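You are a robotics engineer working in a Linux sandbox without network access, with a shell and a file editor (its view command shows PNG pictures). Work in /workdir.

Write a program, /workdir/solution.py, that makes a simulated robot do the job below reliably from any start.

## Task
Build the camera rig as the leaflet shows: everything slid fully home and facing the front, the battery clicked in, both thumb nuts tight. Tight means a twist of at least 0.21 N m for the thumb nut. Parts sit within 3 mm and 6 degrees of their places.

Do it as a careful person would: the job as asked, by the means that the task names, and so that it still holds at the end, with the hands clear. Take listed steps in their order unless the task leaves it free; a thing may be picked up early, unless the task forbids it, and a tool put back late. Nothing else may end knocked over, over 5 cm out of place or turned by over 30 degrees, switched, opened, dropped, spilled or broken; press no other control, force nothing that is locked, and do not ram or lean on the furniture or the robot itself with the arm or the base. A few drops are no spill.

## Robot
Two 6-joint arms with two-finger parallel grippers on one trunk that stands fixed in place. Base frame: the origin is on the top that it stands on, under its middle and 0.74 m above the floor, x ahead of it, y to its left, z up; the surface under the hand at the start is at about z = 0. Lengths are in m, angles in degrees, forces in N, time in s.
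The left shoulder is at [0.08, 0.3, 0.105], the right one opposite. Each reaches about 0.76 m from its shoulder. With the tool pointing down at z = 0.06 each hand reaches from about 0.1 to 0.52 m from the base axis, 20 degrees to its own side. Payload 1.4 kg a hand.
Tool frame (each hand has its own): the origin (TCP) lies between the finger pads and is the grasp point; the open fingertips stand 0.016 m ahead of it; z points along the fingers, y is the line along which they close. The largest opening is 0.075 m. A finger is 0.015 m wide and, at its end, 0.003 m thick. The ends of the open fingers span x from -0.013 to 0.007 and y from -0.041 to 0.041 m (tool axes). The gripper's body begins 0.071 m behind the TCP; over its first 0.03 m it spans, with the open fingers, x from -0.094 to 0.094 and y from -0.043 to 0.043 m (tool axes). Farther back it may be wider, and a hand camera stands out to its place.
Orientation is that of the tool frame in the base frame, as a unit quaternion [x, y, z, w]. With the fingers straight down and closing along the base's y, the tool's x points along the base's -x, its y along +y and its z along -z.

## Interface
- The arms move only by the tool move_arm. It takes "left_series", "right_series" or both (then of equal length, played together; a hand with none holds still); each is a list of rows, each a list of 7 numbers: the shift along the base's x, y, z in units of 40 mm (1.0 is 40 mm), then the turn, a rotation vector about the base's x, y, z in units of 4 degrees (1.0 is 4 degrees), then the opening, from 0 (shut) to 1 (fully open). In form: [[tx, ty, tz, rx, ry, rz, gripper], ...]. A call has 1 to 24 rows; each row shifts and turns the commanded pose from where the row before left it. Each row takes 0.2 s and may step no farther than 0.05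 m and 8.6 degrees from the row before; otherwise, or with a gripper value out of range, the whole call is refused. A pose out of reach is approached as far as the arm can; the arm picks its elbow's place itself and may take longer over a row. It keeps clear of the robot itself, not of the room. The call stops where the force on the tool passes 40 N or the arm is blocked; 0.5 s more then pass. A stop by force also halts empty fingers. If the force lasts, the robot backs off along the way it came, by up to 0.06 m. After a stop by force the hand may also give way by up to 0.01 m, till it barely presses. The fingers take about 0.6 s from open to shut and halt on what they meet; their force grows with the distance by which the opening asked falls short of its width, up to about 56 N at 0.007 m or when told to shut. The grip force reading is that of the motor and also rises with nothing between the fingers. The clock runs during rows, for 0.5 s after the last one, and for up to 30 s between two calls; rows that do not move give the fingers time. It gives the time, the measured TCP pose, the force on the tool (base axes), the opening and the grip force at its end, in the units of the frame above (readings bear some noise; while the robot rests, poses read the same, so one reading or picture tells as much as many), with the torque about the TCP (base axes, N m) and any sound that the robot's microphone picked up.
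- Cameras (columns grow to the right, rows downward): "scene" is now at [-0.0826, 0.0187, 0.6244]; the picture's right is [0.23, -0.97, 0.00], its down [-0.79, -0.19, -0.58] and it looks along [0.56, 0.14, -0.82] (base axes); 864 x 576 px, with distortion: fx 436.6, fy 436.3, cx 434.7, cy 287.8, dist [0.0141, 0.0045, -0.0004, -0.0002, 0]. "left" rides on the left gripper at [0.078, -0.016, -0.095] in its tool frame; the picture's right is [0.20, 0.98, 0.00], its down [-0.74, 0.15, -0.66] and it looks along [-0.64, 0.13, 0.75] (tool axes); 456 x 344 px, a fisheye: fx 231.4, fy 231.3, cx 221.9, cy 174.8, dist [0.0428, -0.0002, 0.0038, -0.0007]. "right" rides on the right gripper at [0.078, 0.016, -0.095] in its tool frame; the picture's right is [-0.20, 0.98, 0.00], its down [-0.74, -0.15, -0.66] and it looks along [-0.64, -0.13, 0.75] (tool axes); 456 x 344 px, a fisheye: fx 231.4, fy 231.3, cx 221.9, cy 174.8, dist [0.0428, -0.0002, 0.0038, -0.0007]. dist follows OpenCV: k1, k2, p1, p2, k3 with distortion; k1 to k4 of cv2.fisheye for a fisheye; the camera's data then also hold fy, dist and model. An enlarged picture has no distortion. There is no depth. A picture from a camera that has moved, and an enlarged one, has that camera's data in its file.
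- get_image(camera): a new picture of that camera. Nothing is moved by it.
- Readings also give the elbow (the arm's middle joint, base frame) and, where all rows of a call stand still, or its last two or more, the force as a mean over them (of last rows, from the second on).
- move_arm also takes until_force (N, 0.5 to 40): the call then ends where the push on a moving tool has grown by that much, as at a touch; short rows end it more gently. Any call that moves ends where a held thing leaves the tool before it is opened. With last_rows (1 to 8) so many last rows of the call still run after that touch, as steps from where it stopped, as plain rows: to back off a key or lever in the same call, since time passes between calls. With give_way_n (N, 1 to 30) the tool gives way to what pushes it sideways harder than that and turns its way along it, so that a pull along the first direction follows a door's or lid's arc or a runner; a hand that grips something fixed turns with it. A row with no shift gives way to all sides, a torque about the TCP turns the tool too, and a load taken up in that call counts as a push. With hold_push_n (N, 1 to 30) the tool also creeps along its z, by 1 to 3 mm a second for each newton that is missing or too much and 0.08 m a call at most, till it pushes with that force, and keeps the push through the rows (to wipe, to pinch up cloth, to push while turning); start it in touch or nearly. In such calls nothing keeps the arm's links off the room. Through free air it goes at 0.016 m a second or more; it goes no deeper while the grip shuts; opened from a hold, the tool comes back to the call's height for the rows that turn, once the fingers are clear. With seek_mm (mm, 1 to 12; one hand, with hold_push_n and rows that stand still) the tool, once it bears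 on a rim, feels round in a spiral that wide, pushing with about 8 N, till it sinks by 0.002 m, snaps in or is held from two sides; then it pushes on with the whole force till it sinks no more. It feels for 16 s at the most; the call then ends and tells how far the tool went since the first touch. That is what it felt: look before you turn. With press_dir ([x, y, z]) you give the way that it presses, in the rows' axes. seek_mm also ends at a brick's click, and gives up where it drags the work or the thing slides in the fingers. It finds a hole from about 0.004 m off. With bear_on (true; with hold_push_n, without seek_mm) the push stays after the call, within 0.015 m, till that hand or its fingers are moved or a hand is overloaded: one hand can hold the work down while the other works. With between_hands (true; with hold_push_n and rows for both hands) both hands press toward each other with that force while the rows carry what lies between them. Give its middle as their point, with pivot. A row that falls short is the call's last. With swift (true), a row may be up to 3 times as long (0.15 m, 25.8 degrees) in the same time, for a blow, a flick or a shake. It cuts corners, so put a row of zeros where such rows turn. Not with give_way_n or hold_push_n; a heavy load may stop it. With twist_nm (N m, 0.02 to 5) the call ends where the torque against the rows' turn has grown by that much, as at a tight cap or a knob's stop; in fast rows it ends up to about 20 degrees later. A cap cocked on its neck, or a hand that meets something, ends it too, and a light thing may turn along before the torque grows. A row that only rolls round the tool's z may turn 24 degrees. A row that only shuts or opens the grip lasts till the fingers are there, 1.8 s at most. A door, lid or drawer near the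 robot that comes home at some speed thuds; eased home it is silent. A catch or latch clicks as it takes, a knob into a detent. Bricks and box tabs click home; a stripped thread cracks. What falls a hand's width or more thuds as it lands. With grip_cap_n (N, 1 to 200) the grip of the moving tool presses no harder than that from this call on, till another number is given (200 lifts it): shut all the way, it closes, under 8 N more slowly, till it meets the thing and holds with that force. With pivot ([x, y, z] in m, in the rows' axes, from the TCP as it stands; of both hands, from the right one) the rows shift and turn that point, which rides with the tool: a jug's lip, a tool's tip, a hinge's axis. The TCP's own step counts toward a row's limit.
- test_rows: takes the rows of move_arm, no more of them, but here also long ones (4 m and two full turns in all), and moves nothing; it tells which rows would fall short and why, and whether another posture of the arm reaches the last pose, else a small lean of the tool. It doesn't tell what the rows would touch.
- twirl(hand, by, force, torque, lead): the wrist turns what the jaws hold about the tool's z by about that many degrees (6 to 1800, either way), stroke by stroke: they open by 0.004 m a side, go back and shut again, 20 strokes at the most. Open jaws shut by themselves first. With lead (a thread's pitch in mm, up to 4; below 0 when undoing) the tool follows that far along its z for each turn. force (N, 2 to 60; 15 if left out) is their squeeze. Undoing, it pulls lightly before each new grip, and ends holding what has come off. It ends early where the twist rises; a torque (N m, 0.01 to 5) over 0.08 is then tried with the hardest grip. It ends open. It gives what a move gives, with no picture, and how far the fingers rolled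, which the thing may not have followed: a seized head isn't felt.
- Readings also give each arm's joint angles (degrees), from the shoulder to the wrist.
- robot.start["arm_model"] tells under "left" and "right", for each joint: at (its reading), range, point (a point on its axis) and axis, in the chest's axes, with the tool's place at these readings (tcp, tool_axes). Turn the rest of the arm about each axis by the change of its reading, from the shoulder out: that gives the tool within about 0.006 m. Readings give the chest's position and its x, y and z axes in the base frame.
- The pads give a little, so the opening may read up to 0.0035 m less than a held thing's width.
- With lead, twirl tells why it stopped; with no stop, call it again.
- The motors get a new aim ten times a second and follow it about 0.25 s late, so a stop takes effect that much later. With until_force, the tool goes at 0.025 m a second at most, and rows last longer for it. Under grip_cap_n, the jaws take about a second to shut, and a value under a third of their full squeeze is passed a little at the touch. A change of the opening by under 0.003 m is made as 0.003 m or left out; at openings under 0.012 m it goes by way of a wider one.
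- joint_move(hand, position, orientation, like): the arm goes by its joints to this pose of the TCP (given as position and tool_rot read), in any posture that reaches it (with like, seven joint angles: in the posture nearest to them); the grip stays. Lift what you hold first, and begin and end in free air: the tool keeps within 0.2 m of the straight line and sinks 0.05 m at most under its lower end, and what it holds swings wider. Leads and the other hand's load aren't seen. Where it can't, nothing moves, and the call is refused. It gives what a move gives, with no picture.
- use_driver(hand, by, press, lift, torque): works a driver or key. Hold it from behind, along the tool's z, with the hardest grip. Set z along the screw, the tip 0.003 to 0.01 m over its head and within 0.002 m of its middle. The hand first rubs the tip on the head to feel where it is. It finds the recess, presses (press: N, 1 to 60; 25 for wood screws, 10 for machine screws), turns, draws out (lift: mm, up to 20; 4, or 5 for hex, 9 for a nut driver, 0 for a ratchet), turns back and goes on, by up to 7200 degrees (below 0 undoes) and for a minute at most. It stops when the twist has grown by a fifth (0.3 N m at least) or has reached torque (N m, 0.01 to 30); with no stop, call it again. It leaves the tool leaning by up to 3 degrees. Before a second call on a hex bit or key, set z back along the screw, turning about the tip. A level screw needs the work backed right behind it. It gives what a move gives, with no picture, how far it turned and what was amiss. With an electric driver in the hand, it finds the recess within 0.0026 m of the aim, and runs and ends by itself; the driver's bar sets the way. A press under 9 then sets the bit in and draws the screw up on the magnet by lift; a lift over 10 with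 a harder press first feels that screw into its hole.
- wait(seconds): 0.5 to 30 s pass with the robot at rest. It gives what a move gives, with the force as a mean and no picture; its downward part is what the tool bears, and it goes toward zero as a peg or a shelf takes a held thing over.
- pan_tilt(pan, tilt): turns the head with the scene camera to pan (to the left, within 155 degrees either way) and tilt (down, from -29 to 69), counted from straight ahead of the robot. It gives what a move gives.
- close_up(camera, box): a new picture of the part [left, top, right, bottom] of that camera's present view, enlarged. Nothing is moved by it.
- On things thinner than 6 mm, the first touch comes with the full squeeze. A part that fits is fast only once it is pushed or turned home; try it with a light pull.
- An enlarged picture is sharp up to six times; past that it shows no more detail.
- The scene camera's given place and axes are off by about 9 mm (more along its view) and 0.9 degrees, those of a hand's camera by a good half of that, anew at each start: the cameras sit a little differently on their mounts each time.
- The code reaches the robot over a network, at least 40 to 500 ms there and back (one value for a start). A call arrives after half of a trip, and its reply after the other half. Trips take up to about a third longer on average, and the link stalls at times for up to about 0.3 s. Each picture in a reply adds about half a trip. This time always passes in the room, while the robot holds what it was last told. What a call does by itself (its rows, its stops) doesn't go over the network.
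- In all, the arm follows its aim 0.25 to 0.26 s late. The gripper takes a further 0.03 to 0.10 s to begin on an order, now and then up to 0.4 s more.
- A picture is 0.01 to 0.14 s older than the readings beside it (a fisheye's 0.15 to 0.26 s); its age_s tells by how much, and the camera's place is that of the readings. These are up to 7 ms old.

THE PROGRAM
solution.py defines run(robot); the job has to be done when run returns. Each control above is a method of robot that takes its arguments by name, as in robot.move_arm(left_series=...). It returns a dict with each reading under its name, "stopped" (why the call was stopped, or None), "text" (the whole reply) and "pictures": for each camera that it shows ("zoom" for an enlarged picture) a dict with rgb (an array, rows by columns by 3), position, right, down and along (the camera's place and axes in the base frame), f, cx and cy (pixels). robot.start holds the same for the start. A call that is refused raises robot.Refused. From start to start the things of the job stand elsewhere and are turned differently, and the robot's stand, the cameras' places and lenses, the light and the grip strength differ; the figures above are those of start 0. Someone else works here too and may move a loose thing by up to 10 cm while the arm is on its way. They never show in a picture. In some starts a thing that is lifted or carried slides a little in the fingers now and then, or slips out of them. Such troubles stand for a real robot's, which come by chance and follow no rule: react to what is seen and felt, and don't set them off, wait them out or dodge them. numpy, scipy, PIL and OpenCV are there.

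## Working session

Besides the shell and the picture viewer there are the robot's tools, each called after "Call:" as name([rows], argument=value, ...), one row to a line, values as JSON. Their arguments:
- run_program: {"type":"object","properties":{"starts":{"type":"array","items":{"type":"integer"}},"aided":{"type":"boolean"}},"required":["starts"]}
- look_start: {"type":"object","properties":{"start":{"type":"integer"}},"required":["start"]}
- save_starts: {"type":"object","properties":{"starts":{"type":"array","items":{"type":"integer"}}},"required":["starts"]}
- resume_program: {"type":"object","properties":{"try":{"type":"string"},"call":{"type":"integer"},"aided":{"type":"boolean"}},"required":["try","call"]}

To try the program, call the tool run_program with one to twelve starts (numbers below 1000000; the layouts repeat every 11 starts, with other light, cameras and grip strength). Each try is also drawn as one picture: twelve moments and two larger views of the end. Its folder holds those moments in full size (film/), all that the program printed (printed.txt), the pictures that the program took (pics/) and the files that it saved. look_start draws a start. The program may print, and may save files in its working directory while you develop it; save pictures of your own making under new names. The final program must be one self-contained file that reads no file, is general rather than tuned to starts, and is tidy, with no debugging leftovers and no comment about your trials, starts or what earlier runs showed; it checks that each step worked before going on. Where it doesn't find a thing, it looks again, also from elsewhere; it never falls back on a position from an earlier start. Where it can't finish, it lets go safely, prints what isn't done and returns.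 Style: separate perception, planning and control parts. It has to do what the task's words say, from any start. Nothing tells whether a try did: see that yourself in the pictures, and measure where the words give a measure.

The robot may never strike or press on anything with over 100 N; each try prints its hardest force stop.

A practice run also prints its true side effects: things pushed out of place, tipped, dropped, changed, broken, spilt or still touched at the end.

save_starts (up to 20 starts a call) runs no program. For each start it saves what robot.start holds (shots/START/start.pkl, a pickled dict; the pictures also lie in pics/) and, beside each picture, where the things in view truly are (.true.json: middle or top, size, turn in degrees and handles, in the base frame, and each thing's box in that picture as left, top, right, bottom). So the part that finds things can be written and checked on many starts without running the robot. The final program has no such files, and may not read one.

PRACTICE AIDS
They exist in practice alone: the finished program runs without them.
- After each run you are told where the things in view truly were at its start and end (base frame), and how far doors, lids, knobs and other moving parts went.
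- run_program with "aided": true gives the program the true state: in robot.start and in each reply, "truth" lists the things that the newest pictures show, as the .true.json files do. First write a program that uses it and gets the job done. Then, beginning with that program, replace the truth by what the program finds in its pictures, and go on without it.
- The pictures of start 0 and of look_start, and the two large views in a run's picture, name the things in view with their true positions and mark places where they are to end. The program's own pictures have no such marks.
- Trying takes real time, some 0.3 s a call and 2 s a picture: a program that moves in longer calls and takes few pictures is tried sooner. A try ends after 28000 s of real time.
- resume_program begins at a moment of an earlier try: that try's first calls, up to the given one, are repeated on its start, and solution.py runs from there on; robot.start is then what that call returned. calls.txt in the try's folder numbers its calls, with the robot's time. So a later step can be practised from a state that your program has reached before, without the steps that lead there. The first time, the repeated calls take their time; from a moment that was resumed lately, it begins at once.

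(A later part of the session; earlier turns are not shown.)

```bash
cd /workdir; sed -n 362,630p src/h_grasps.py
```

```text
    REGRASP, PASS = 2.0, 4.0

    def __init__(self, world, body, grasps=None, awkward=False, ignored=(), shunned=None):
        self.world, self.body, self.handling, self.ignored = world, body, HANDLINGS[body.kind], [body, *ignored]
        self.grasps, self.random = grasps or self.handling.square_grasps(), np.random.default_rng(world.setbacks)
        self.rings = (0.32, 0.5) if awkward else (0.32,)
        if awkward:
            self.grasps = self.grasps + self.handling.awkward_grasps(world.arms, body.pose(), self.random)
        self.base = np.array([grasp.cost for grasp in self.grasps])
        self.base += min(body.setbacks, 3) * 0.4 * self.random.uniform(size=len(self.grasps))
        self.variants = self.handling.symmetries[None] @ np.array([grasp.tool for grasp in self.grasps])[:, None]
        self.picks, self.stages, self.shunned = self.on_table([body.pose()]), [], shunned

    def on_table(self, poses):
        return [Sites(self, arm, np.array([[pose(lift_of(arm, self.body.kind, T)) @ T, T] for T in poses]))
                for arm in self.world.arms]

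    def at_seat(self, joint, host):
        shorts = np.linspace(joint.travel, joint.last_stretch, 2 + int(joint.travel / 25)) * MM
        path = host.pose() @ np.array([joint.entry(0.01)] + [joint.at(short) for short in shorts])
        return [Sites(self, arm, path[None], host.pose()[:3, :3] @ joint.way) for arm in self.world.arms]

    def free_spots(self):
        """Some places among the things where there is room to put one down."""
        world = self.world
        known = ConvexHull(world.on_table).equations
        grid = np.array([(x, y, 0.02) for x in np.arange(-0.2, 0.7, 0.025) for y in np.arange(-0.8, 0.8, 0.025)])
        grid = grid[(grid[:, :2] @ known[:, :2].T + known[:, 2]).max(1) < 0.02]
        gaps = [other.model.box_distance(apply(inv(other.pose()), grid)) for other in world.bodies if other is not self.body]
        gaps.append(np.linalg.norm(grid, axis=1) - 0.06)
        if self.shunned is not None:
            gaps.append(np.linalg.norm(grid - self.shunned, axis=1) - 0.15)
        gaps = np.min(gaps, axis=0) - self.body.model.radius
        reaches = np.array([np.linalg.norm(grid - arm.kinematics.base, axis=1) for arm in world.arms])
        spots = []
        for stretch in (*[np.abs(reach - ring) for reach in reaches for ring in self.rings], np.abs(reaches.max(0) - 0.3)):
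            worth = np.where((gaps > 0.012) & (reaches.min(0) > 0.17), np.minimum(gaps, 0.07) - 0.4 * stretch, -np.inf)
            for _ in range(3):
                if np.isfinite(worth.max()):
                    spots.append(grid[worth.argmax()])
                    worth[np.linalg.norm(grid - spots[-1], axis=1) < 0.08] = -np.inf
        return np.unique(np.array(spots).reshape(-1, 3), axis=0)

    def add_stages(self, rests, height=0.0):
        poses = []
        for rotation in rests:
            T = rest(self.body.kind, rotation)
            yaws = range(0, 1 if abs(T[2, :3] @ self.handling.round) > 0.9 else 360, 15)
            poses += [flat_pose(x, y, yaw * DEG, height) @ T for x, y, _ in self.free_spots() for yaw in yaws]
        self.stages = self.on_table(poses) if poses else []

    def cheapest(self, ends, stops):
        """The cost and the sites of the best chain by the costs as they stand."""
        onward, resting = [np.array([sites.best.min(0) for sites in ends])], []
        middle = np.array([sites.best for sites in self.stages]) if stops else None
        for _ in range(stops):
            resting.append(middle + onward[-1][:, None])
            onward.append((middle + resting[-1].min((0, 2))[:, None]).min(1) + self.REGRASP)
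        totals = np.array([sites.best[0] for sites in self.picks]) + np.array(onward)
        count, arm, grasp = np.unravel_index(totals.argmin(), totals.shape)
        chain = [(self.picks[arm], 0, grasp)]
        for costs in resting[:count][::-1]:
            place = (middle[arm, :, grasp] + costs.min((0, 2))).argmin()
            chain.append((self.stages[arm], place, grasp))
            arm, grasp = np.unravel_index(costs[:, place].argmin(), costs[:, place].shape)
            chain.append((self.stages[arm], place, grasp))
        return totals.min(), chain + [(ends[arm], ends[arm].best[:, grasp].argmin(), grasp)]

    def search(self, ends, stops):
        """Checks the cheapest chain till one is as cheap as it seemed; a long search settles for less."""
        for count in range(1500):
            if count > 100 and count % 100 == 0:
                for sites in self.stages:
                    sites.distrust()
            cost, chain = self.cheapest(ends, stops)
            if not np.isfinite(cost):
                break
            if all([sites.check(place, grasp) for sites, place, grasp in chain]):
                (pick, _, grasp), (sites, place, _) = chain[:2]
                leg = Leg(self.body, cost, pick.hold(0, grasp))
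                if sites in self.stages:
                    return leg._replace(goal=sites.paths[place, -1] @ sites.symmetry(place, grasp))
                return leg._replace(seat_symmetry=sites.symmetry(place, grasp))
        return None

    def least(self, ends):
        """The cost of the cheapest single site."""
        while True:
            sites = min(ends, key=lambda sites: sites.best.min())
            place, grasp = np.unravel_index(sites.best.argmin(), sites.best.shape)
            if not np.isfinite(sites.best[place, grasp]) or sites.check(place, grasp):
                return sites.best[place, grasp]

    def from_hand_to_hand(self, seats):
        options = []
        for pick, seat in zip(self.picks, seats[::-1]):
            symmetries = self.handling.symmetries[::len(self.handling.symmetries) // 8 + 1]
            options += [(pick.best[0, first] + seat.best[0, second] + self.PASS, pick.hold(0, first),
                         Hold(seat.arm, self.grasps[second], symmetry), seat.symmetry(0, second))
                        for first, second, symmetry in itertools.product(pick.sound(80), seat.sound(25), symmetries)
                        if self.grasps[second].pinch.down is None]
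        for cost, giver, taker, seat_symmetry in sorted(options, key=lambda option: option[0]):
            goal = meeting_place(self.world, self.body, giver, taker, self.random) if hands_agree(giver, taker) else None
            if goal is not None:
                return Leg(self.body, cost, giver, goal, taker, seat_symmetry)
        return None

    def to_seat(self, joint, host):
        seats = self.at_seat(joint, host)
        leg, bound = self.search(seats, 0), self.least(self.picks) + self.least(seats)
        if np.isfinite(bound) and (leg is None or leg.cost > bound + self.REGRASP + 0.5):
            self.add_stages(self.handling.rests)
            leg = self.search(seats, 2 if self.stages else 0)
        if np.isfinite(bound) and leg is None:
            leg = self.from_hand_to_hand(seats)
        if np.isfinite(bound) and leg is None:
            self.add_stages(resting_turns(self.body.kind)[:4])
            leg = self.search(seats, 2 if self.stages else 0)
        return leg

    def aside(self):
        self.add_stages(self.handling.rests)
        return self.search(self.stages, 0) if self.stages else None


PASSING_ROOM = 8 * MM


def hands_agree(giver, taker):
    """Whether one hand can come up to a thing and the other leave it without meeting."""
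    between_tools = inv(giver.grasp.tool) @ taker.tool()
    if between_tools[2, 2] > 0.5:
        return False
    for holder, comer, T in ((giver, taker, between_tools), (taker, giver, inv(between_tools))):
        opening = min(comer.grasp.width() + PASSING_ROOM, WIDEST)
        points = np.vstack([finger_points(opening, 5 * MM), PALMS[comer.arm.hand].skin(14 * MM).reshape(-1, 3)])
        for back, gap in ((0, 3.5 * MM), (0.025, 8 * MM), (0.05, 0.018)):
            for model, local in holder.arm.hand_pieces(holder.grasp.width()):
                if distance_field(model, local)(apply(T, points - back * Z), gap).min() < gap:
                    return False
    return True


def can_come(world, body, place, hold, postures, other, other_q):
    """Whether an arm has room at a thing that the other holds, and a way between there and its own side."""
    arm, other_tool = hold.arm, other.arm.true_tool(other_q)
    model, local = other.arm.link_piece(other_q)
    if Space(arm, world.things([body]) + [(model, other_tool @ local)], world.wall, WIDEST).clearance(postures).min() < 0.035:
        return False
    pieces = other.arm.hand_pieces(other.grasp.width()) + [other.arm.link_piece(other_q, BERTH)]
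    obstacles = world.things([body]) + [(body.model, place)] + [(model, other_tool @ local) for model, local in pieces]
    space = Space(arm, obstacles, world.wall, min(hold.grasp.width() + PASSING_ROOM, WIDEST))
    return Router(space, postures[-1], arm.folded(), 0.025, 0.0).find() is not None


def meeting_place(world, body, giver, taker, random):
    """A pose in free air at which both hands can hold a thing."""
    places = np.tile(np.eye(4), (5000, 1, 1))
    places[:, :3, :3] = Rotation.from_quat(random.normal(size=(len(places), 4))).as_matrix()
    places[:, :3, 3] = random.uniform((0.15, -0.2, 0.15), (0.45, 0.2, 0.4), (len(places), 3))
    backing = np.array([shift(z=-back) for back in (0, 0.05)])[:, None]
    tools = [places @ giver.grasp.tool @ backing, places @ taker.tool() @ backing]
    costs = comfort(giver.arm, tools[0]) + comfort(taker.arm, tools[1]) + places[:, 2, 3]
    for i in np.argsort(costs)[:min(25, (costs < 1.5).sum())]:
        gives, takes = [hold.arm.posture_for(poses[:, i])[0] for hold, poses in zip((giver, taker), tools)]
        if can_come(world, body, places[i], giver, gives, taker, takes[0]) and can_come(world, body, places[i], taker, takes, giver, gives[0]):
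            return places[i]
    return None


def plan_leg(world, body, joint, host):
    """The next carry toward fitting a thing; it may be that of another thing which is in the way."""
    tight, transfer = 3.0, Transfer(world, body)
    leg = transfer.to_seat(joint, host) if transfer.least(transfer.picks) < tight else None
    if leg is not None:
        return leg
    transfer = Transfer(world, body, awkward=True)
    cost = transfer.least(transfer.picks)
    if cost > tight:
        others = [other for other in world.loose() if other is not body]
        for other in sorted(others, key=lambda other: np.linalg.norm(other.centre() - body.centre()))[:3]:
            freed = Transfer(world, body, transfer.grasps, ignored=[other])
            if freed.least(freed.picks) + 1 < cost:
                leg = Transfer(world, other, awkward=True, shunned=body.centre()).aside()
                if leg is not None:
                    return leg
    return transfer.to_seat(joint, host)


def plan_regrasp(world, body, joint, host):
    """A hold on a thing that is on its host but not yet home."""
    transfer = Transfer(world, body)
    seats = transfer.at_seat(joint, host)
    if not np.isfinite(transfer.least(seats)):
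        return None
    sites = min(seats, key=lambda sites: sites.best.min())
    return sites.hold(0, sites.best[0].argmin())


def plan_set_down(world, arm, any_way, height):
    """A pose on the table, upright or in any way, so high above which an arm can bring its load as it holds it now."""
    body = arm.load
    transfer = Transfer(world, body, [body.grasp._replace(tool=inv(body.local))])
    transfer.rings = (0.32, 0.5)
    if body.kind == "filter" and not any_way:
        transfer.stages = transfer.on_table([shift(z=height) @ world.the("holder").pose() @ IN_HOLDER])
    else:
        transfer.add_stages(resting_turns(body.kind) if any_way else transfer.handling.rests, height)
    sites = [sites for sites in transfer.stages if sites.arm is arm]
    if not sites or not np.isfinite(transfer.least(sites)):
        return None
    place = sites[0].best[:, 0].argmin()
    return shift(z=-height) @ sites[0].paths[place, -1] @ sites[0].symmetry(place, 0)


FINGERTIP = np.array([1.75, 0, 16]) * MM


def plan_press(world, body, point, onward):
    """An arm, the turn of its tool and a way near straight down, for the shut fingers to press on a point.

    The arm is to yield the least, and the push is to lean a little onward, where the thing is backed.
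    """
    turns = [rot(rot(Z * toward * DEG) @ Y * lean * DEG) @ rot(Z * roll * DEG) @ rot(math.pi * Y)
             for lean in np.arange(0, 50, 2.5) for toward in range(0, 360 if lean else 1, 15) for roll in range(0, 360, 15)]
    tools = np.array([pose(point, rotation) @ pose(-FINGERTIP) for rotation in turns])
    paths = np.array([shift(z=-0.012) @ tools, shift(z=0.012) @ tools])
    options = []
    for arm, slant in itertools.product(world.arms, (0.0, 0.06, 0.12)):
        q = arm.posture_for(tools)[0]
        way = 0.07 * onward + slant * unit((point - arm.kinematics.base) * [1, 1, 0]) - Z
        joints, axes, _ = arm.kinematics.chain(q + arm.links.bends(q))
        gives = 40 * np.cross(axes, point - joints) @ way / Kinematics.STIFFNESS
        gaps = np.linalg.norm((arm.kinematics.tool(q + gives) - arm.kinematics.tool(q))[:, :3, 3], axis=1)
        excess = np.maximum(0, np.maximum(q + gives - arm.kinematics.high, arm.kinematics.low - q - gives)).max(1)
        costs = 0.2 * comfort(arm, paths) + gaps / 0.03 + np.abs(gives[:, 3:]).sum(1) / (30 * DEG) + excess / (2 * DEG) + 15 * slant
        space = Space(arm, world.obstacles_when_parked(arm, [body]), world.wall, 0.0)
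        order = np.argsort(costs)[:np.isfinite(costs).sum()]
        free = (i for i in order if space.clearance(q[i:i + 1] + [0, DEG, 0, 0, 0, 0], 0.01)[0] > 5 * MM)
        options += [(costs[i], arm, tools[i, :3, :3], way) for i in itertools.islice(free, 1)]
    return min(options, key=lambda option: option[0])[1:] if options else None


STROKE_OPENING = 0.046


def plan_stroke(world, nut, axis):
    """An arm, a grasp, and the falling angles about an axis of the longest good stroke round a nut."""
    angles = -np.arange(0, 720, 6) * DEG
    turns = np.array([axis @ turn(Z, angle) for angle in angles[:60]])
    options = []
    for arm in world.arms:
        space = Space(arm, world.obstacles_when_parked(arm, [nut]), world.wall, STROKE_OPENING)
        for grasp in HANDLINGS["nut"].square_grasps():
            lean = math.acos(np.clip(-grasp.tool[2, 2], -1, 1)) / DEG
            if lean > 70 or grasp.tool[0, 1] < 0:
                continue
            q, room = arm.posture_for(np.array([turns, shift(z=-8 * MM) @ turns]) @ grasp.tool)
            fits, gaps = (room.min(0) > 6 * DEG) & (np.abs(q[0, :, 4]) < 65 * DEG), np.full(len(turns), -FAR)
            if fits.any():
                gaps[fits] = space.clearance(q[1, fits], 0.01)
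            for gap, penalty in ((2 * MM, 0), (0.5 * MM, 25), (-1.5 * MM, 90)):
                runs, count = ndimage.label(np.tile(gaps > gap, 2))
                run = max((np.flatnonzero(runs == i + 1) for i in range(count)), key=len, default=[])
                run = run[max(0, len(run) - 26) // 2:][:26]
                if len(run) > 4:
                    options.append((6 * len(run) - 1.5 * lean - penalty, arm, grasp, angles[run]))
    return max(options, key=lambda option: option[0])[1:] if options else None
```

```bash
cd /workdir; cat src/i_control.py
```

```text
# =====================================================================================
# Control: moving a soft arm with friction in its joints
# =====================================================================================

class Trouble(Exception):
    """A step did not work; it may be tried anew."""


class Driver:
    """Moves one arm. Postures are those that the joints should read; the commands lie beyond them.

    A small filter learns how far the robot's own aim lies from the reckoned one, the sag and the friction.
    """

    FRICTION = np.array([0.25, 0.45, 0.55, 0.43, 0.4, 0.38]) * DEG
    SCATTER = np.array([0.12, 0.18, 0.18, 0.18, 0.12, 0.14]) * DEG
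    AIM_DOUBT = np.diag(np.concatenate([spread_of(2.5, 0.5), np.zeros(12)]) ** 2)
    ROWS, SWINGS = 24, (110, 125, 95, 140)

    def __init__(self, world, arm):
        self.world, self.robot, self.arm, self.kinematics = world, world.robot, arm, arm.kinematics
        self.command, self.opening, self.squeeze = arm.q.copy(), WIDEST, None
        self.lean, self.sag, self.friction = np.zeros(6), np.zeros(6), self.FRICTION.copy()
        self.doubt = self.AIM_DOUBT + np.diag(np.concatenate([np.zeros(6), self.SCATTER, 0.2 * self.FRICTION]) ** 2)
        self.force, self.moment, self.heard = np.zeros(3), np.zeros(3), ""

    def waypoints(self, commands):
        """Commanded postures, with more between those that are too far apart for one row."""
        found = [self.command]
        for q in np.clip(commands, self.kinematics.low + 0.3 * DEG, self.kinematics.high - 0.3 * DEG):
            distance, angle = pose_gap(*self.kinematics.tool(np.array([found[-1], q])))
            found += list(np.linspace(found[-1], q, int(max(distance / 0.045, angle / (7.5 * DEG))) + 2)[1:])
        return found[1:]

    def rows(self, commands):
        tools = self.kinematics.tool(np.array([self.command, *commands]))
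        return np.array([[*(T[:3, 3] - before[:3, 3]) / 0.04, *rotvec(T[:3, :3] @ before[:3, :3].T) / (4 * DEG),
                          self.opening / WIDEST] for before, T in zip(tools, tools[1:])]).tolist()

    def has_lost_load(self, look):
        """Fingers that are shut feel whether their load is there; where they only cradle it, that takes a look."""
        load = self.arm.load
        if load is None or not load.grasp.fills(self.arm.width):
            return load is not None
        return look and self.opening > 0 and not self.world.look_at(self.arm.camera, load).good

    def send(self, commands, **options):
        """Plays commanded postures. It goes on after a stop for a lost load if the load is still there."""
        hand = self.arm.hand
        while commands:
            commands = self.waypoints(commands)
            played, commands = commands[:self.ROWS], commands[self.ROWS:]
            reply = self.robot.move_arm(**{hand + "_series": self.rows(played)}, **options)
            self.world.read(reply)
            self.command, stop = played[-1], reply["stopped"] or ""
            self.force, self.moment = np.array(reply[hand + "_contact_force"]), np.array(reply[hand + "_ft_torque"])
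            self.heard += "".join(line for line in reply["text"].split("\n") if line.startswith("heard"))
            alarm = re.search(r"row (\d+).*left the tool", stop)
            if stop or "out of reach" in reply["text"]:
                self.command = self.arm.q.copy()
                self.doubt += 2 * self.AIM_DOUBT
                if alarm:
                    commands = played[int(alarm[1]):] + commands
                elif stop or commands:
                    self.lean = np.zeros(6)
                    raise Trouble(f"the {hand} arm was stopped: {stop or 'out of reach'}")
            if self.has_lost_load(bool(alarm)):
                raise Trouble(f"the {self.arm.load.kind} has slipped")

    def give(self, q, force, point):
        """How far the commands must lie beyond a posture for the hand to exert a force at a point of the tool."""
        q = q + self.arm.links.bends(q)
        lever = self.kinematics.tool(q)[:3, :3] @ point
        return self.kinematics.jacobian(q).T @ np.concatenate([force, np.cross(lever, force)]) / Kinematics.STIFFNESS

    def bearing(self, q):
        """The part of the command that carries the load."""
        load = self.arm.load
        if load is None:
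            return self.sag
        return self.sag + self.give(q, 9.81 * HANDLINGS[load.kind].mass * Z, apply(load.local, load.model.centre))

    def commands(self, postures):
        found, before = [], self.arm.q
        for q in postures:
            self.lean = np.clip(self.lean + (q - before) / (0.15 * DEG), -1, 1)
            found.append(q + self.lean * self.friction + self.bearing(q))
            before = q
        return found

    def learn(self, start):
        """Takes in where the joints have come to rest in free air."""
        q, axes = self.arm.q, np.eye(6)
        axes[3:, 3:] = self.kinematics.tool(q)[:3, :3]
        slopes = np.hstack([np.linalg.solve(self.kinematics.jacobian(q), axes), np.eye(6), np.diag(self.lean)])
        sliding = (np.abs(self.lean) > 0.99) & (np.abs(q - start) > 0.1 * DEG)
        noise = np.diag(np.where(sliding, self.SCATTER, self.friction) ** 2)
        miss = self.command - self.lean * self.friction - self.bearing(q) - q
        if miss @ np.linalg.solve(slopes @ self.doubt @ slopes.T + noise, miss) > 40:
            self.doubt += self.AIM_DOUBT
        gain = self.doubt @ slopes.T @ np.linalg.inv(slopes @ self.doubt @ slopes.T + noise)
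        step = gain @ miss
        self.doubt -= gain @ slopes @ self.doubt
        self.command = self.command - slopes[:, :6] @ step[:6]
        self.sag, self.friction = self.sag + step[6:12], self.friction + step[12:]

    def forget(self, travel):
        """The sag that was learnt in one place holds less in the next."""
        keep = np.ones(18)
        keep[6:12] = math.exp(-travel / 0.12 - 0.05)
        self.sag = self.sag * keep[6:12]
        self.doubt = self.doubt * np.outer(keep, keep) + np.diag((1 - keep ** 2) * np.tile(1.3 * self.SCATTER, 3) ** 2)

    def follow(self, postures, free=True):
        """Passes through postures, one a row; free tells that nothing is touched at the end."""
        start = self.arm.q
        if free:
            self.forget(stride(start, postures[-1]))
        commands = self.commands(postures)
        self.send(commands + commands[-1:])
        distance, angle = pose_gap(*self.kinematics.tool(np.array([postures[-1], self.arm.q])))
        if free and (distance > 0.025 or angle > 7 * DEG):
            self.doubt += 4 * self.AIM_DOUBT
            self.retreat(np.array([start, *postures]))
            raise Trouble(f"the {self.arm.hand} arm has met something")
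        if free:
            self.learn(start)

    def retreat(self, way):
        """Takes the force off and goes back a little along a way on which the arm was held up."""
        way = way[stride(way, self.arm.q).argmin()::-1]
        self.relax()
        self.follow(list(way[:1 + np.cumprod(stride(way, way[0]) < 0.04).sum()]), free=False)

    def home_in(self, goal, onward, miss, tolerance, attempts=8):
        """Comes up to a posture till miss() is small, each joint from the side that it will go on from."""
        run_up = np.where(onward < goal, -1, 1) * np.maximum(np.abs(onward - goal), 0.3 * DEG)
        for attempt in range(attempts):
            self.follow([goal - share * run_up for share in (0.7, 1, 1, 0.6, 0.3, 0.1, 0)], free=False)
            self.sag = self.sag + (0.8 if attempt < 2 else 0.55) * np.clip(goal - self.arm.q, -DEG, DEG)
            if miss() < tolerance * (1 + 0.1 * attempt):
                break

    def carry_on(self, changes):
        """Shifts the present command by some changes of posture, one a row."""
        commands = list(self.command + changes)
        self.send(commands + commands[-1:])

    def press(self, postures, force, point, ramp=2):
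        """Passes through postures while the hand exerts a force (base axes) at a point of the tool."""
        postures = [postures[0]] * (ramp - 1) + list(postures)
        commands = [command + min(1, (i + 1) / ramp) * self.give(q, force, point)
                    for i, (q, command) in enumerate(zip(postures, self.commands(postures)))]
        self.send(commands + commands[-1:])

    def bear_down(self, force, point):
        """Builds up a strong force for a moment. The arm yields so far under it that the call may be stopped."""
        q = self.arm.q
        give, easy = self.give(q, force, point), q + self.bearing(q)
        gentle = min(0.7, 0.08 / pose_gap(*self.kinematics.tool(np.array([q, q + give])))[0])
        try:
            self.send([easy + share * give for share in (*np.linspace(0, gentle, 5)[1:], gentle, 1, 1, gentle, gentle / 2, 0, 0)])
        except Trouble:
            self.relax()

    def relax(self, rows=2):
        """Takes the force off where the hand stands."""
        self.lean = np.zeros(6)
        easy = self.arm.q + self.bearing(self.arm.q)
        self.send([*np.linspace(self.command, easy, rows)[1:], easy])

    def posture(self, T):
        q, room = self.arm.posture_for(T)
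        if np.min(room) < 0:
            raise Trouble(f"a pose is out of the {self.arm.hand} arm's reach")
        return q

    def first_free(self, tools):
        """The posture for the first of some tool poses that is within reach and has room, or else for the last."""
        q, room = self.arm.posture_for(np.array(tools))
        fitting = np.flatnonzero((room > 2 * DEG) & (self.space().clearance(q) > 5 * MM))
        return q[fitting[0]] if len(fitting) else self.posture(tools[-1])

    def postures_near(self, tools):
        """Postures for tool poses, kept within the joints' ranges."""
        q = self.arm.posture_for(np.array(tools))[0]
        return list(np.clip(q, self.kinematics.low + DEG, self.kinematics.high - DEG))

    def line(self, goal, step=8 * MM):
        """Postures along the straight way to a true tool pose."""
        start = self.arm.tool.pose()
        distance, angle = pose_gap(start, goal)
        count = int(max(distance, 0.15 * angle) / step) + 1
        return self.posture(np.array([blend(start, goal, (i + 1) / count) for i in range(count)]))

    def glide(self, goal, step=8 * MM, free=True):
        self.follow(self.line(goal, step), free)

    def withdraw(self, offset):
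        """Shifts the hand (base axes); where a joint is at its end, the hand leans instead."""
        postures, start = [self.arm.q], self.kinematics.tool(self.arm.q)
        for share in np.linspace(0, 1, int(np.linalg.norm(offset) / (6 * MM)) + 2)[1:]:
            postures.append(self.kinematics.nearest(pose(share * offset) @ start, postures[-1]))
        self.follow(postures[1:], free=False)

    def space(self):
        load = self.arm.load
        return Space(self.arm, self.world.obstacles(self.arm), self.world.wall,
                     self.opening if load is None else self.arm.width, None if load is None else (load.model, load.local))

    def way_to(self, goal, demands):
        """A way to a posture that keeps the first gap and height of some that it can."""
        space = self.space()
        demands = demands or [(0.025, 0.11)] * (self.arm.load is None) + [(0.025, 0.0), (0.01, 0.0)]
        routers = (Router(space, self.arm.q, goal, *demand, self.world.setbacks) for demand in demands)
        return next(filter(None, (router.find() for router in routers)), None)

    def travel(self, goal, demands=()):
        """Goes through free space to a posture, the slower the nearer it is to something."""
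        space, way = self.space(), self.way_to(goal, demands)
        if way is None:
            raise Trouble(f"there is no free way for the {self.arm.hand} arm")
        postures = []
        for a, b in zip(way, way[1:]):
            fine = between(a, b, 4 * MM)
            along = stride(a, fine)
            pace = np.clip(4 * MM + 0.7 * space.clearance(fine), 6 * MM, 0.04)
            pace[[0, -1]] = np.minimum(pace[[0, -1]], 0.01)
            pace = np.sqrt((pace ** 2 + 0.012 * np.abs(along[:, None] - along)).min(1))
            times = np.concatenate([[0], np.cumsum(np.diff(along) / pace[1:])])
            shares = np.interp(np.linspace(0, times[-1], int(times[-1]) + 2)[1:], times, np.linspace(0, 1, len(fine)))
            postures += list(a + shares[:, None] * (b - a))
        self.follow(postures)

    def shut(self, squeeze):
        options = {} if squeeze == self.squeeze else {"grip_cap_n": squeeze}
        self.opening, self.squeeze = 0.0, squeeze
        self.send([self.command] * 3, **options)

    def close_to(self, width):
        """Closes the fingers to a width and no farther. They make no small steps, so they open again for each try."""
        asked, self.squeeze = width - 0.4 * MM, None
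        for _ in range(6):
            self.opening = width + 7 * MM
            self.send([self.command] * 2, grip_cap_n=200)
            self.opening = asked
            self.send([self.command] * 3)
            if abs(self.arm.width - width) < 0.22 * MM:
                break
            asked -= np.clip(0.6 * (self.arm.width - width), -0.25 * MM, 0.25 * MM)

    def open(self, opening):
        self.opening = min(opening, WIDEST)
        self.follow([self.arm.q] * 3, free=False)

    def is_parked(self):
        return min(stride(self.arm.folded(swing), self.arm.q) for swing in self.SWINGS) < 0.03

    def parking(self):
        postures = np.array([self.arm.folded(swing) for swing in self.SWINGS])
        return postures[self.space().clearance(postures).argmax()]

    def park(self, demands=()):
        """Folds the arm away to its own side."""
        if not self.is_parked():
            self.travel(self.parking(), demands)


class Drivers(dict):
    """The drivers of both arms."""

    def __init__(self, world):
        super().__init__({arm: Driver(world, arm) for arm in world.arms})

    def use(self, arm):
        """An arm's driver, once the other arm is out of its way; where it hems that one in, it makes room first."""
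        other = self[self[arm].world.other(arm)]
        if not other.is_parked() and other.way_to(other.parking(), ()) is None:
            self[arm].park()
        other.park()
        return self[arm]
```

```bash
cd /workdir; cat dev/m10.py | head -80; echo ------; grep -n "windshield\|=====" runs/086_start171/log.txt | tail -70 | cut -c1-220
```

```text
class Stop(BaseException): pass
_fit = Job.fit
def _f(s, joint, tol):
    if s.fitting is None and (s.done or ['start'])[-1] not in s.__dict__.setdefault('saved', []):
        s.saved.append((s.done or ['start'])[-1]); save(s, s.saved[-1])
        if CFG.get('until') == s.saved[-1]: raise Stop
    say('=====', joint.name, f'cpu {time.process_time():.0f}', time.strftime('%H:%M:%S'))
    if s.world.setbacks > CFG.get('setbacks', 99): raise Stop
    _fit(s, joint, tol)
    if joint.kind == 'windshield' and CFG.get('mend') and not s.__dict__.get('mended'):
        s.mended = True; say('FORCED MEND'); s.fitting = s.fitting_for(joint); s.fitting.mend(); s.fitting = None
Job.fit = _f
def run(robot):
    global ROBOT
    ROBOT = Counted(robot)
    if 'state' in CFG: job = load('/workdir/runs/' + CFG['state'])
    else:
        if robot.start.get('truth'): TRUE.extend(layout_of(robot))
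        job = Job(ROBOT)
    JOB.append(job)
    if 'depth' in CFG: job.handler.cradle_depth = CFG['depth'] * MM
    try:
        if 'state' in CFG: job.scout.start = lambda: None
        if CFG.get('until') == 'found':
            job.persist(job.scout.start, 1); job.persist(lambda: job.scout.find_missing(8), 1); say('END', [f'{b.kind[:4]} {off(b.kind, b.pose())} c{b.certainty:.0f}' for b in job.world.known()], 'MISSING', [b.kind for b in job.world.missing()])
        else: job.run()
    except Stop: pass
    say('FINISHED', job.done, f'cpu {time.process_time():.0f}', time.strftime('%H:%M:%S'))
------
820:905      see l windshield 0.90 154mm [0.0 -0.2 -0.5 -0.8 0.0 -0.2] 
821:906      see l windshield 0.93 159mm [-0.0 0.0 0.2 0.0 0.0 -0.1] 
822:908      see l windshield 0.94 169mm [-0.1 0.0 0.4 -0.1 0.0 -0.1] 
823:908      see s windshield 1.01 292mm [-0.5 -0.2 0.1 0.8 -0.0 0.4] 
825:910      see l windshield 0.99 159mm [-2.0 -0.3 0.0 -0.3 -0.0 1.9] WIDE
827:913      see l windshield 0.90 155mm [0.7 0.2 0.3 -0.1 0.0 -1.0] 
828:915      see l windshield 0.85 152mm [0.4 0.2 0.2 -0.1 0.0 -0.5] 
829:915      see s windshield 1.19 96mm [-0.5 -1.4 0.4 0.2 0.2 -0.3] 
834:916      see l windshield 0.87 166mm [-2.3 0.1 0.2 0.3 0.0 0.5] WIDE
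838:917      see l windshield 0.84 169mm [1.6 -0.1 0.1 -0.2 0.0 -0.3] 
842:918      see s windshield 1.21 95mm [0.7 0.2 0.0 -0.0 0.2 -1.2] 
846:920      see l windshield 0.92 108mm [0.1 0.0 0.0 -0.1 0.0 -0.0] 
850:921      see s windshield 1.22 109mm [-0.2 -0.1 0.2 0.0 0.2 -0.2] 
856:928      see l windshield 0.94 108mm [-0.1 0.1 -0.1 -0.1 0.0 0.3] 
860:929      see s windshield 1.10 103mm [0.4 0.0 0.0 -0.1 0.1 -0.1] 
865:936      see l windshield 0.87 107mm [0.1 0.1 -0.0 -0.1 0.0 -0.0] 
869:937      see s windshield 1.08 109mm [-0.1 0.1 0.2 -0.1 0.2 -0.1] 
874:941      see l windshield 0.93 110mm [0.1 0.1 -0.0 -0.0 0.0 -0.0] 
878:942      see s windshield 1.15 105mm [-0.1 0.1 0.2 -0.0 0.2 -0.1] 
880:944      see l windshield 0.89 147mm [0.4 -0.0 0.1 -0.2 0.0 0.3] 
888:948      see l windshield 0.90 145mm [0.6 -3.5 0.8 1.5 0.7 0.7] 
889:948      see s windshield 1.06 108mm [-0.5 -0.1 0.5 -0.4 -0.3 -0.4] 
890:948   sight windshield True short 27.8 beside 0.9 turn 1.2 askew 1.7
903:955      see l windshield 0.93 159mm [2.4 5.4 1.6 0.6 2.3 2.2] 
904:955      see s windshield 1.19 88mm [-0.4 0.1 0.4 -0.0 -0.2 0.4] 
905:955   sight windshield True short 0.6 beside 2.0 turn 2.1 askew 2.0
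912:959      see l windshield 1.15 196mm [1.6 -0.0 4.7 2.4 0.6 1.6] 
913:959      see s windshield 1.12 145mm [0.6 -1.1 -0.4 -0.7 0.9 -2.5] 
914:959   sight windshield True short 0.7 beside 1.4 turn 1.9 askew 1.9
916:961      see l windshield 1.15 204mm [-0.3 -0.7 -2.6 -1.2 -0.1 0.4] 
917:963      see l windshield 1.01 209mm [-1.4 1.0 -1.4 -0.4 -0.1 0.4] 
929:979      see l windshield 1.08 195mm [0.5 2.9 -0.1 0.4 0.6 -0.4] 
930:979      see s windshield 1.15 144mm [0.2 -0.3 0.2 0.3 0.1 -0.1] 
931:979   sight windshield True short 3.4 beside 0.6 turn 0.7 askew 0.7
955:989      see s windshield 1.03 206mm [1.4 2.6 1.6 -1.5 1.1 1.0] 
956:989   sight windshield True short 2.8 beside 1.1 turn 1.6 askew 1.3
964:993      see l windshield 1.14 208mm [1.0 1.7 1.0 -0.9 1.1 0.3] 
965:993      see s windshield 0.91 206mm [0.1 1.8 0.2 -0.0 -0.0 0.3] 
966:993   sight windshield True short 2.5 beside 0.8 turn 0.8 askew 0.4
968:993 SAVED windshield
969:993 ===== windshield cpu 134 20:43:52
970:996      see l windshield 1.15 203mm [1.4 0.5 -2.2 -1.1 -0.1 0.0] 
971:998      see l windshield 1.05 174mm [-2.0 1.3 0.9 0.4 -0.1 0.2] 
981:1010      see l windshield 1.09 195mm [-0.2 2.2 0.2 -0.1 -0.2 -0.5] 
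982:1010      see s windshield 1.21 129mm [0.3 -0.2 -0.1 -0.0 0.3 0.5] 
983:1010   sight windshield True short 10.0 beside 0.2 turn 0.1 askew 1.1
991:1014      see l windshield 1.21 211mm [0.5 5.1 1.5 -0.6 0.5 -0.8] 
992:1014      see s windshield 1.04 203mm [1.4 1.6 1.2 -0.5 0.2 0.8] WIDE
993:1014   sight windshield True short 11.0 beside 2.7 turn 1.0 askew 1.4
994:1014 TROUBLE the windshield does not sit as it should
995:1014 ===== windshield cpu 138 20:44:26
996:1017      see l windshield 1.22 198mm [-1.1 -0.2 -3.4 -0.6 -0.3 0.5] 
997:1019      see l windshield 1.17 197mm [-0.1 1.5 -2.5 0.1 -0.1 -0.1] 
1009:1033      see l windshield 1.10 194mm [1.3 1.1 0.6 2.2 1.4 1.7] 
1010:1033      see s windshield 1.16 133mm [0.7 -0.1 -0.0 0.1 0.6 0.4] 
1011:1033   sight windshield True short 11.5 beside 1.7 turn 2.8 askew 1.0
1019:1037      see l windshield 1.07 205mm [1.1 5.3 2.1 0.4 1.4 1.0] 
1020:1037      see s windshield 1.03 199mm [0.6 1.2 -0.7 1.0 0.4 0.4] 
1021:1037   sight windshield True short 11.9 beside 1.8 turn 1.7 askew 0.8
1022:1037 TROUBLE the windshield does not sit as it should
1023:1037 ===== windshield cpu 142 20:45:04
1024:1040      see l windshield 1.13 206mm [-0.7 -0.3 -1.2 0.1 -0.1 0.8] 
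1025:1042      see l windshield 1.10 192mm [-0.0 1.4 -0.3 0.7 -0.1 0.1] 
1036:1055      see l windshield 1.06 198mm [0.7 6.5 0.6 -0.4 0.9 -0.3] 
1037:1055      see s windshield 1.17 138mm [0.2 0.0 0.1 0.1 0.3 0.8] 
1038:1055   sight windshield True short 5.4 beside 1.1 turn 0.6 askew 0.5
1046:1060      see l windshield 1.12 207mm [1.1 -1.2 1.0 -0.6 1.1 1.8] 
1047:1060      see s windshield 1.15 130mm [0.2 1.6 -0.4 -0.0 0.3 -0.2] 
1048:1060   sight windshield True short 5.5 beside 1.1 turn 1.4 askew 1.3
1049:1060 TROUBLE the windshield does not sit as it should
```

```bash
cd /workdir; sed -n 890,1052p runs/086_start171/log.txt | cut -c1-200
```

```text
948   sight windshield True short 27.8 beside 0.9 turn 1.2 askew 1.7
949      see l stand 0.84 30mm [-0.1 0.1 -0.1 0.1 0.0 -0.0] 
949      see l bar 0.98 691mm [-0.1 0.2 -0.3 0.0 0.0 0.0] 
949      see l microphone 0.89 296mm [-0.1 -0.2 0.4 -0.3 0.0 0.0] 
950   slide_to     short 17.0 beside 4.7 turn 1.9 [-1. -2. -3.]
951   slide_to     short 5.5 beside 3.6 turn 1.6 [ 1. -1. -4.]
952   slide_to     short -0.9 beside 2.1 turn 0.9 [ 1. -7.  1.]
955      see l stand 1.09 23mm [-0.3 0.3 0.9 0.1 -0.1 0.0]  few
955      see l bar 1.08 390mm [-1.1 0.2 -0.1 -0.0 0.1 0.1] 
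955      see l microphone 0.96 172mm [-1.6 0.6 0.3 0.3 -0.5 -0.2] WIDE
955      see s stand 0.96 91mm [-0.1 -0.0 0.1 -0.0 0.0 0.0] 
955      see s bar 1.17 761mm [0.0 0.1 0.0 -0.0 0.0 0.0] 
955      see s microphone 1.16 180mm [1.1 -0.4 -0.4 0.4 0.1 -0.4] 
955      see l windshield 0.93 159mm [2.4 5.4 1.6 0.6 2.3 2.2] 
955      see s windshield 1.19 88mm [-0.4 0.1 0.4 -0.0 -0.2 0.4] 
955   sight windshield True short 0.6 beside 2.0 turn 2.1 askew 2.0
959      see l stand 0.37 28mm [-0.2 -0.5 0.2 0.0 -0.0 -0.0]  few
959      see l bar 0.97 537mm [0.5 4.3 4.9 2.2 -1.4 0.1] WIDE
959      see l microphone 0.92 123mm [-0.1 -0.3 0.4 0.3 0.2 -0.0] 
959      see s stand 0.89 151mm [-0.1 -0.1 0.0 -0.0 0.0 -0.0] 
959      see s bar 1.22 769mm [-0.4 -2.2 -4.5 -2.3 1.4 -0.3] WIDE
959      see s microphone 1.15 182mm [0.2 -0.2 -0.4 0.6 0.2 -0.3] 
959      see l windshield 1.15 196mm [1.6 -0.0 4.7 2.4 0.6 1.6] 
959      see s windshield 1.12 145mm [0.6 -1.1 -0.4 -0.7 0.9 -2.5] 
959   sight windshield True short 0.7 beside 1.4 turn 1.9 askew 1.9
959 FORCED MEND
961      see l windshield 1.15 204mm [-0.3 -0.7 -2.6 -1.2 -0.1 0.4] 
963      see l windshield 1.01 209mm [-1.4 1.0 -1.4 -0.4 -0.1 0.4] 
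968   home_in 1.00
968   reach [0.7 0.6 0.5 -0.1 0.2 0.0]
969   regrasp short 0.1 beside 0.5 turn 0.6 w 31.5
970   slide_to     short -1.4 beside 1.7 turn 0.4 [ 2. -5.  1.]
973   home_in 0.58
979      see l stand 1.25 139mm [0.4 -0.8 -0.1 -0.1 -0.0 -0.0] 
979      see l bar 0.95 382mm [-1.4 0.6 -0.1 -0.1 -0.2 0.3] 
979      see l microphone 0.91 134mm [-0.7 0.4 -0.9 0.1 -0.0 -0.3] 
979      see s stand 0.98 116mm [-0.1 -0.1 0.1 -0.0 0.0 -0.0] 
979      see s bar 1.16 787mm [-0.1 0.0 0.0 -0.1 0.0 0.0] 
979      see s microphone 1.17 180mm [0.6 -0.1 -0.3 0.3 -0.1 -0.4] 
979      see l windshield 1.08 195mm [0.5 2.9 -0.1 0.4 0.6 -0.4] 
979      see s windshield 1.15 144mm [0.2 -0.3 0.2 0.3 0.1 -0.1] 
979   sight windshield True short 3.4 beside 0.6 turn 0.7 askew 0.7
984      see s stand 1.05 1131mm [0.1 0.2 -0.1 -0.0 0.0 0.0] 
984      see s camera 1.07 366mm [-0.1 1.5 -0.2 0.4 0.0 0.3] 
984   sight camera True short 0.1 beside 0.7 turn 0.5
985      see s stand 1.00 899mm [0.1 0.4 0.0 0.1 -0.0 0.1] 
985      see s camera 1.11 383mm [-0.1 0.2 -0.3 -0.1 -0.0 0.0] 
985      see s hood 1.18 569mm [-0.4 -0.9 -0.2 -0.3 0.3 -0.6] 
985   sight hood True short 0.2 beside 1.1 turn 0.6
986      see s stand 0.90 66mm [-0.1 0.1 0.1 0.0 0.0 -0.0] 
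986      see s bar 1.19 476mm [-0.2 0.0 -0.0 -0.1 0.0 -0.0] 
986      see s light 1.16 520mm [-0.7 0.2 -0.3 0.1 0.1 -0.4] 
986   sight light True short 0.2 beside 1.2 turn 1.2
987      see s stand 0.92 285mm [0.1 -0.1 -0.0 -0.0 -0.0 -0.0] 
987      see s bar 1.22 885mm [0.0 -0.0 0.1 -0.1 -0.0 0.0] 
987      see s microphone 1.11 262mm [0.5 -0.0 0.0 1.7 -0.1 -1.7] 
987   sight microphone True short 1.8 beside 0.2 turn 2.2
988      see s stand 0.79 5mm [-0.0 -0.0 0.0 -0.0 0.0 -0.0]  few
988      see s bar 1.18 429mm [-0.1 -0.0 0.0 -0.1 0.0 -0.0] 
988      see s light 1.18 501mm [-0.4 0.1 -0.3 -0.0 -0.0 -0.0] 
988      see s filter 0.86 191mm [-0.0 -0.1 -0.2 -0.8 0.1 0.1] 
988   sight filter True short -0.3 beside 0.2 turn 1.1
989      see s stand 0.89 328mm [0.0 0.1 -0.0 0.0 -0.0 0.0] 
989      see s bar 1.21 805mm [0.0 -0.0 0.1 -0.0 0.0 0.0] 
989      see s microphone 1.11 262mm [0.3 -0.1 0.1 0.1 -0.3 -0.3] 
989      see s windshield 1.03 206mm [1.4 2.6 1.6 -1.5 1.1 1.0] 
989   sight windshield True short 2.8 beside 1.1 turn 1.6 askew 1.3
991   go_to_lookout 40 left [0.31 0.21 0.27]
993      see l stand 1.24 456mm [0.9 -0.5 -0.0 -0.3 -0.2 0.1] 
993      see l bar 0.98 842mm [-0.5 0.0 -0.6 0.0 0.0 -0.1] 
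993      see l microphone 0.99 142mm [-0.5 -4.2 1.3 0.1 0.4 -0.2] WIDE
993      see s stand 0.92 308mm [0.0 0.0 -0.0 0.0 -0.0 -0.0] 
993      see s bar 1.18 825mm [-0.0 0.0 -0.0 -0.1 -0.0 0.0] 
993      see s microphone 1.13 258mm [-0.2 4.5 -1.9 0.5 -0.6 -0.4] 
993      see l windshield 1.14 208mm [1.0 1.7 1.0 -0.9 1.1 0.3] 
993      see s windshield 0.91 206mm [0.1 1.8 0.2 -0.0 -0.0 0.3] 
993   sight windshield True short 2.5 beside 0.8 turn 0.8 askew 0.4
993   has_shifted True
993 SAVED windshield
993 ===== windshield cpu 134 20:43:52
996      see l windshield 1.15 203mm [1.4 0.5 -2.2 -1.1 -0.1 0.0] 
998      see l windshield 1.05 174mm [-2.0 1.3 0.9 0.4 -0.1 0.2] 
1001   reach [-0.1 -2.1 0.2 0.3 -0.1 -0.1]
1002   regrasp short 2.0 beside 1.3 turn 1.2 w 32.3
1003   slide_to     short 0.0 beside 0.9 turn 0.3 [ 3. -9.  2.]
1010      see l stand 1.26 166mm [0.4 -0.6 0.3 0.0 -0.1 -0.0] 
1010      see l bar 0.96 389mm [-0.4 0.6 -0.4 -0.1 -0.2 0.3] 
1010      see l microphone 0.79 147mm [-0.1 0.1 -0.1 -0.3 -0.3 -0.2] 
1010      see s stand 0.88 86mm [-0.0 -0.3 -0.0 -0.1 -0.0 0.0] 
1010      see s bar 1.16 742mm [0.1 0.1 0.0 -0.0 0.0 0.1] 
1010      see s microphone 1.16 193mm [0.0 -0.1 0.2 -0.1 -0.3 -0.1] 
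1010      see l windshield 1.09 195mm [-0.2 2.2 0.2 -0.1 -0.2 -0.5] 
1010      see s windshield 1.21 129mm [0.3 -0.2 -0.1 -0.0 0.3 0.5] 
1010   sight windshield True short 10.0 beside 0.2 turn 0.1 askew 1.1
1012   go_to_lookout 40 left [0.31 0.21 0.27]
1014      see l stand 1.21 436mm [0.0 -1.2 0.1 -0.3 -0.1 0.3] 
1014      see l bar 0.99 804mm [-0.3 -0.2 -0.5 0.0 0.0 -0.1] 
1014      see l microphone 0.82 189mm [-0.4 -0.2 -0.9 -0.0 -0.2 0.2] 
1014      see s stand 0.95 334mm [0.1 -0.0 -0.0 0.0 -0.0 0.0] 
1014      see s bar 1.20 797mm [0.0 -0.0 -0.0 -0.0 -0.0 0.0] 
1014      see s microphone 1.01 288mm [-0.1 -0.2 0.2 -0.0 -0.2 -0.2] 
1014      see l windshield 1.21 211mm [0.5 5.1 1.5 -0.6 0.5 -0.8] 
1014      see s windshield 1.04 203mm [1.4 1.6 1.2 -0.5 0.2 0.8] WIDE
1014   sight windshield True short 11.0 beside 2.7 turn 1.0 askew 1.4
1014 TROUBLE the windshield does not sit as it should
1014 ===== windshield cpu 138 20:44:26
1017      see l windshield 1.22 198mm [-1.1 -0.2 -3.4 -0.6 -0.3 0.5] 
1019      see l windshield 1.17 197mm [-0.1 1.5 -2.5 0.1 -0.1 -0.1] 
1023   home_in 0.87
1023   reach [-0.3 0.2 0.8 -0.2 -0.1 -0.0]
1024   regrasp short 10.2 beside 1.8 turn 1.1 w 31.5
1025   slide_to     short 1.4 beside 3.6 turn 1.2 [-1. -1.  1.]
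1026   slide_to     short -1.0 beside 2.5 turn 0.8 [ 1. -6. -1.]
1033      see l stand 1.18 76mm [0.9 -0.0 -0.0 -0.0 -0.0 -0.0] WIDE
1033      see l bar 0.88 505mm [-1.2 0.8 0.2 -0.0 -0.1 0.2] 
1033      see l microphone 1.02 131mm [0.2 0.5 -0.4 -0.3 -0.0 -0.0] 
1033      see s stand 0.95 60mm [0.0 -1.6 -0.0 -0.0 0.0 0.1] 
1033      see s bar 1.17 801mm [0.3 0.3 -0.0 0.0 0.0 -0.2] 
1033      see s microphone 1.15 176mm [0.3 0.2 -0.0 -0.0 0.0 0.3] 
1033      see l windshield 1.10 194mm [1.3 1.1 0.6 2.2 1.4 1.7] 
1033      see s windshield 1.16 133mm [0.7 -0.1 -0.0 0.1 0.6 0.4] 
1033   sight windshield True short 11.5 beside 1.7 turn 2.8 askew 1.0
1035   go_to_lookout 39 left [0.29 0.22 0.22]
1037      see l stand 1.13 835mm [1.3 0.8 0.1 0.1 0.1 -0.1] 
1037      see l bar 1.11 517mm [0.1 0.5 -0.2 -0.0 0.1 -0.0] 
1037      see l microphone 1.01 201mm [-0.2 0.0 -0.2 0.1 0.0 0.6] 
1037      see s stand 0.92 321mm [-0.1 0.2 0.1 0.1 -0.0 -0.1] 
1037      see s bar 1.22 811mm [-0.1 0.0 0.1 0.0 -0.0 -0.0] 
1037      see s microphone 1.00 296mm [0.2 0.2 -0.1 0.0 0.0 0.3] 
1037      see l windshield 1.07 205mm [1.1 5.3 2.1 0.4 1.4 1.0] 
1037      see s windshield 1.03 199mm [0.6 1.2 -0.7 1.0 0.4 0.4] 
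1037   sight windshield True short 11.9 beside 1.8 turn 1.7 askew 0.8
1037 TROUBLE the windshield does not sit as it should
1037 ===== windshield cpu 142 20:45:04
1040      see l windshield 1.13 206mm [-0.7 -0.3 -1.2 0.1 -0.1 0.8] 
1042      see l windshield 1.10 192mm [-0.0 1.4 -0.3 0.7 -0.1 0.1] 
1045   reach [0.5 -2.2 -1.1 0.4 0.2 -0.1]
1046   regrasp short 11.6 beside 2.7 turn 2.5 w 30.4
1047   slide_to     short 1.7 beside 3.9 turn 1.6 [ 1. -2. -0.]
1048   slide_to     short -1.0 beside 1.8 turn 0.7 [-0. -9.  1.]
1055      see l stand 1.19 135mm [0.2 -0.4 -0.0 0.1 -0.0 -0.1] 
1055      see l bar 0.97 390mm [-0.7 0.4 0.7 -0.0 -0.2 0.3] 
1055      see l microphone 0.95 125mm [-0.2 0.1 -0.3 -0.0 -0.1 -0.0] 
1055      see s stand 0.86 103mm [-0.1 -0.2 0.1 -0.0 -0.0 -0.0] 
1055      see s bar 1.17 779mm [-0.1 0.1 0.1 -0.0 0.0 -0.0] 
1055      see s microphone 1.14 184mm [-0.2 -0.3 0.2 0.1 -0.1 0.2] 
1055      see l windshield 1.06 198mm [0.7 6.5 0.6 -0.4 0.9 -0.3] 
1055      see s windshield 1.17 138mm [0.2 0.0 0.1 0.1 0.3 0.8] 
1055   sight windshield True short 5.4 beside 1.1 turn 0.6 askew 0.5
1058   go_to_lookout 39 left [0.29 0.17 0.26]
1060      see l stand 1.24 314mm [0.4 -0.4 0.1 -0.2 -0.1 0.1] 
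1060      see l bar 1.03 523mm [-0.2 -0.0 -0.6 0.1 0.0 -0.2] 
1060      see l microphone 0.83 139mm [-1.3 -1.5 -0.1 0.1 -0.6 -0.3] WIDE
1060      see s stand 0.95 292mm [-0.0 0.2 0.0 0.0 -0.0 -0.0] 
1060      see s bar 1.23 579mm [-0.0 0.0 0.0 -0.0 -0.0 0.1] 
1060      see s microphone 0.99 253mm [0.3 1.6 -0.7 0.1 -0.1 0.3] 
1060      see l windshield 1.12 207mm [1.1 -1.2 1.0 -0.6 1.1 1.8] 
1060      see s windshield 1.15 130mm [0.2 1.6 -0.4 -0.0 0.3 -0.2] 
1060   sight windshield True short 5.5 beside 1.1 turn 1.4 askew 1.3
1060 TROUBLE the windshield does not sit as it should
1062 FINISHED ['camera', 'battery', 'hood', 'left grip', 'right grip', 'top bar', 'left nut', 'right nut', 'light', 'microphone', 'filter'] cpu 146 20:45:45
```

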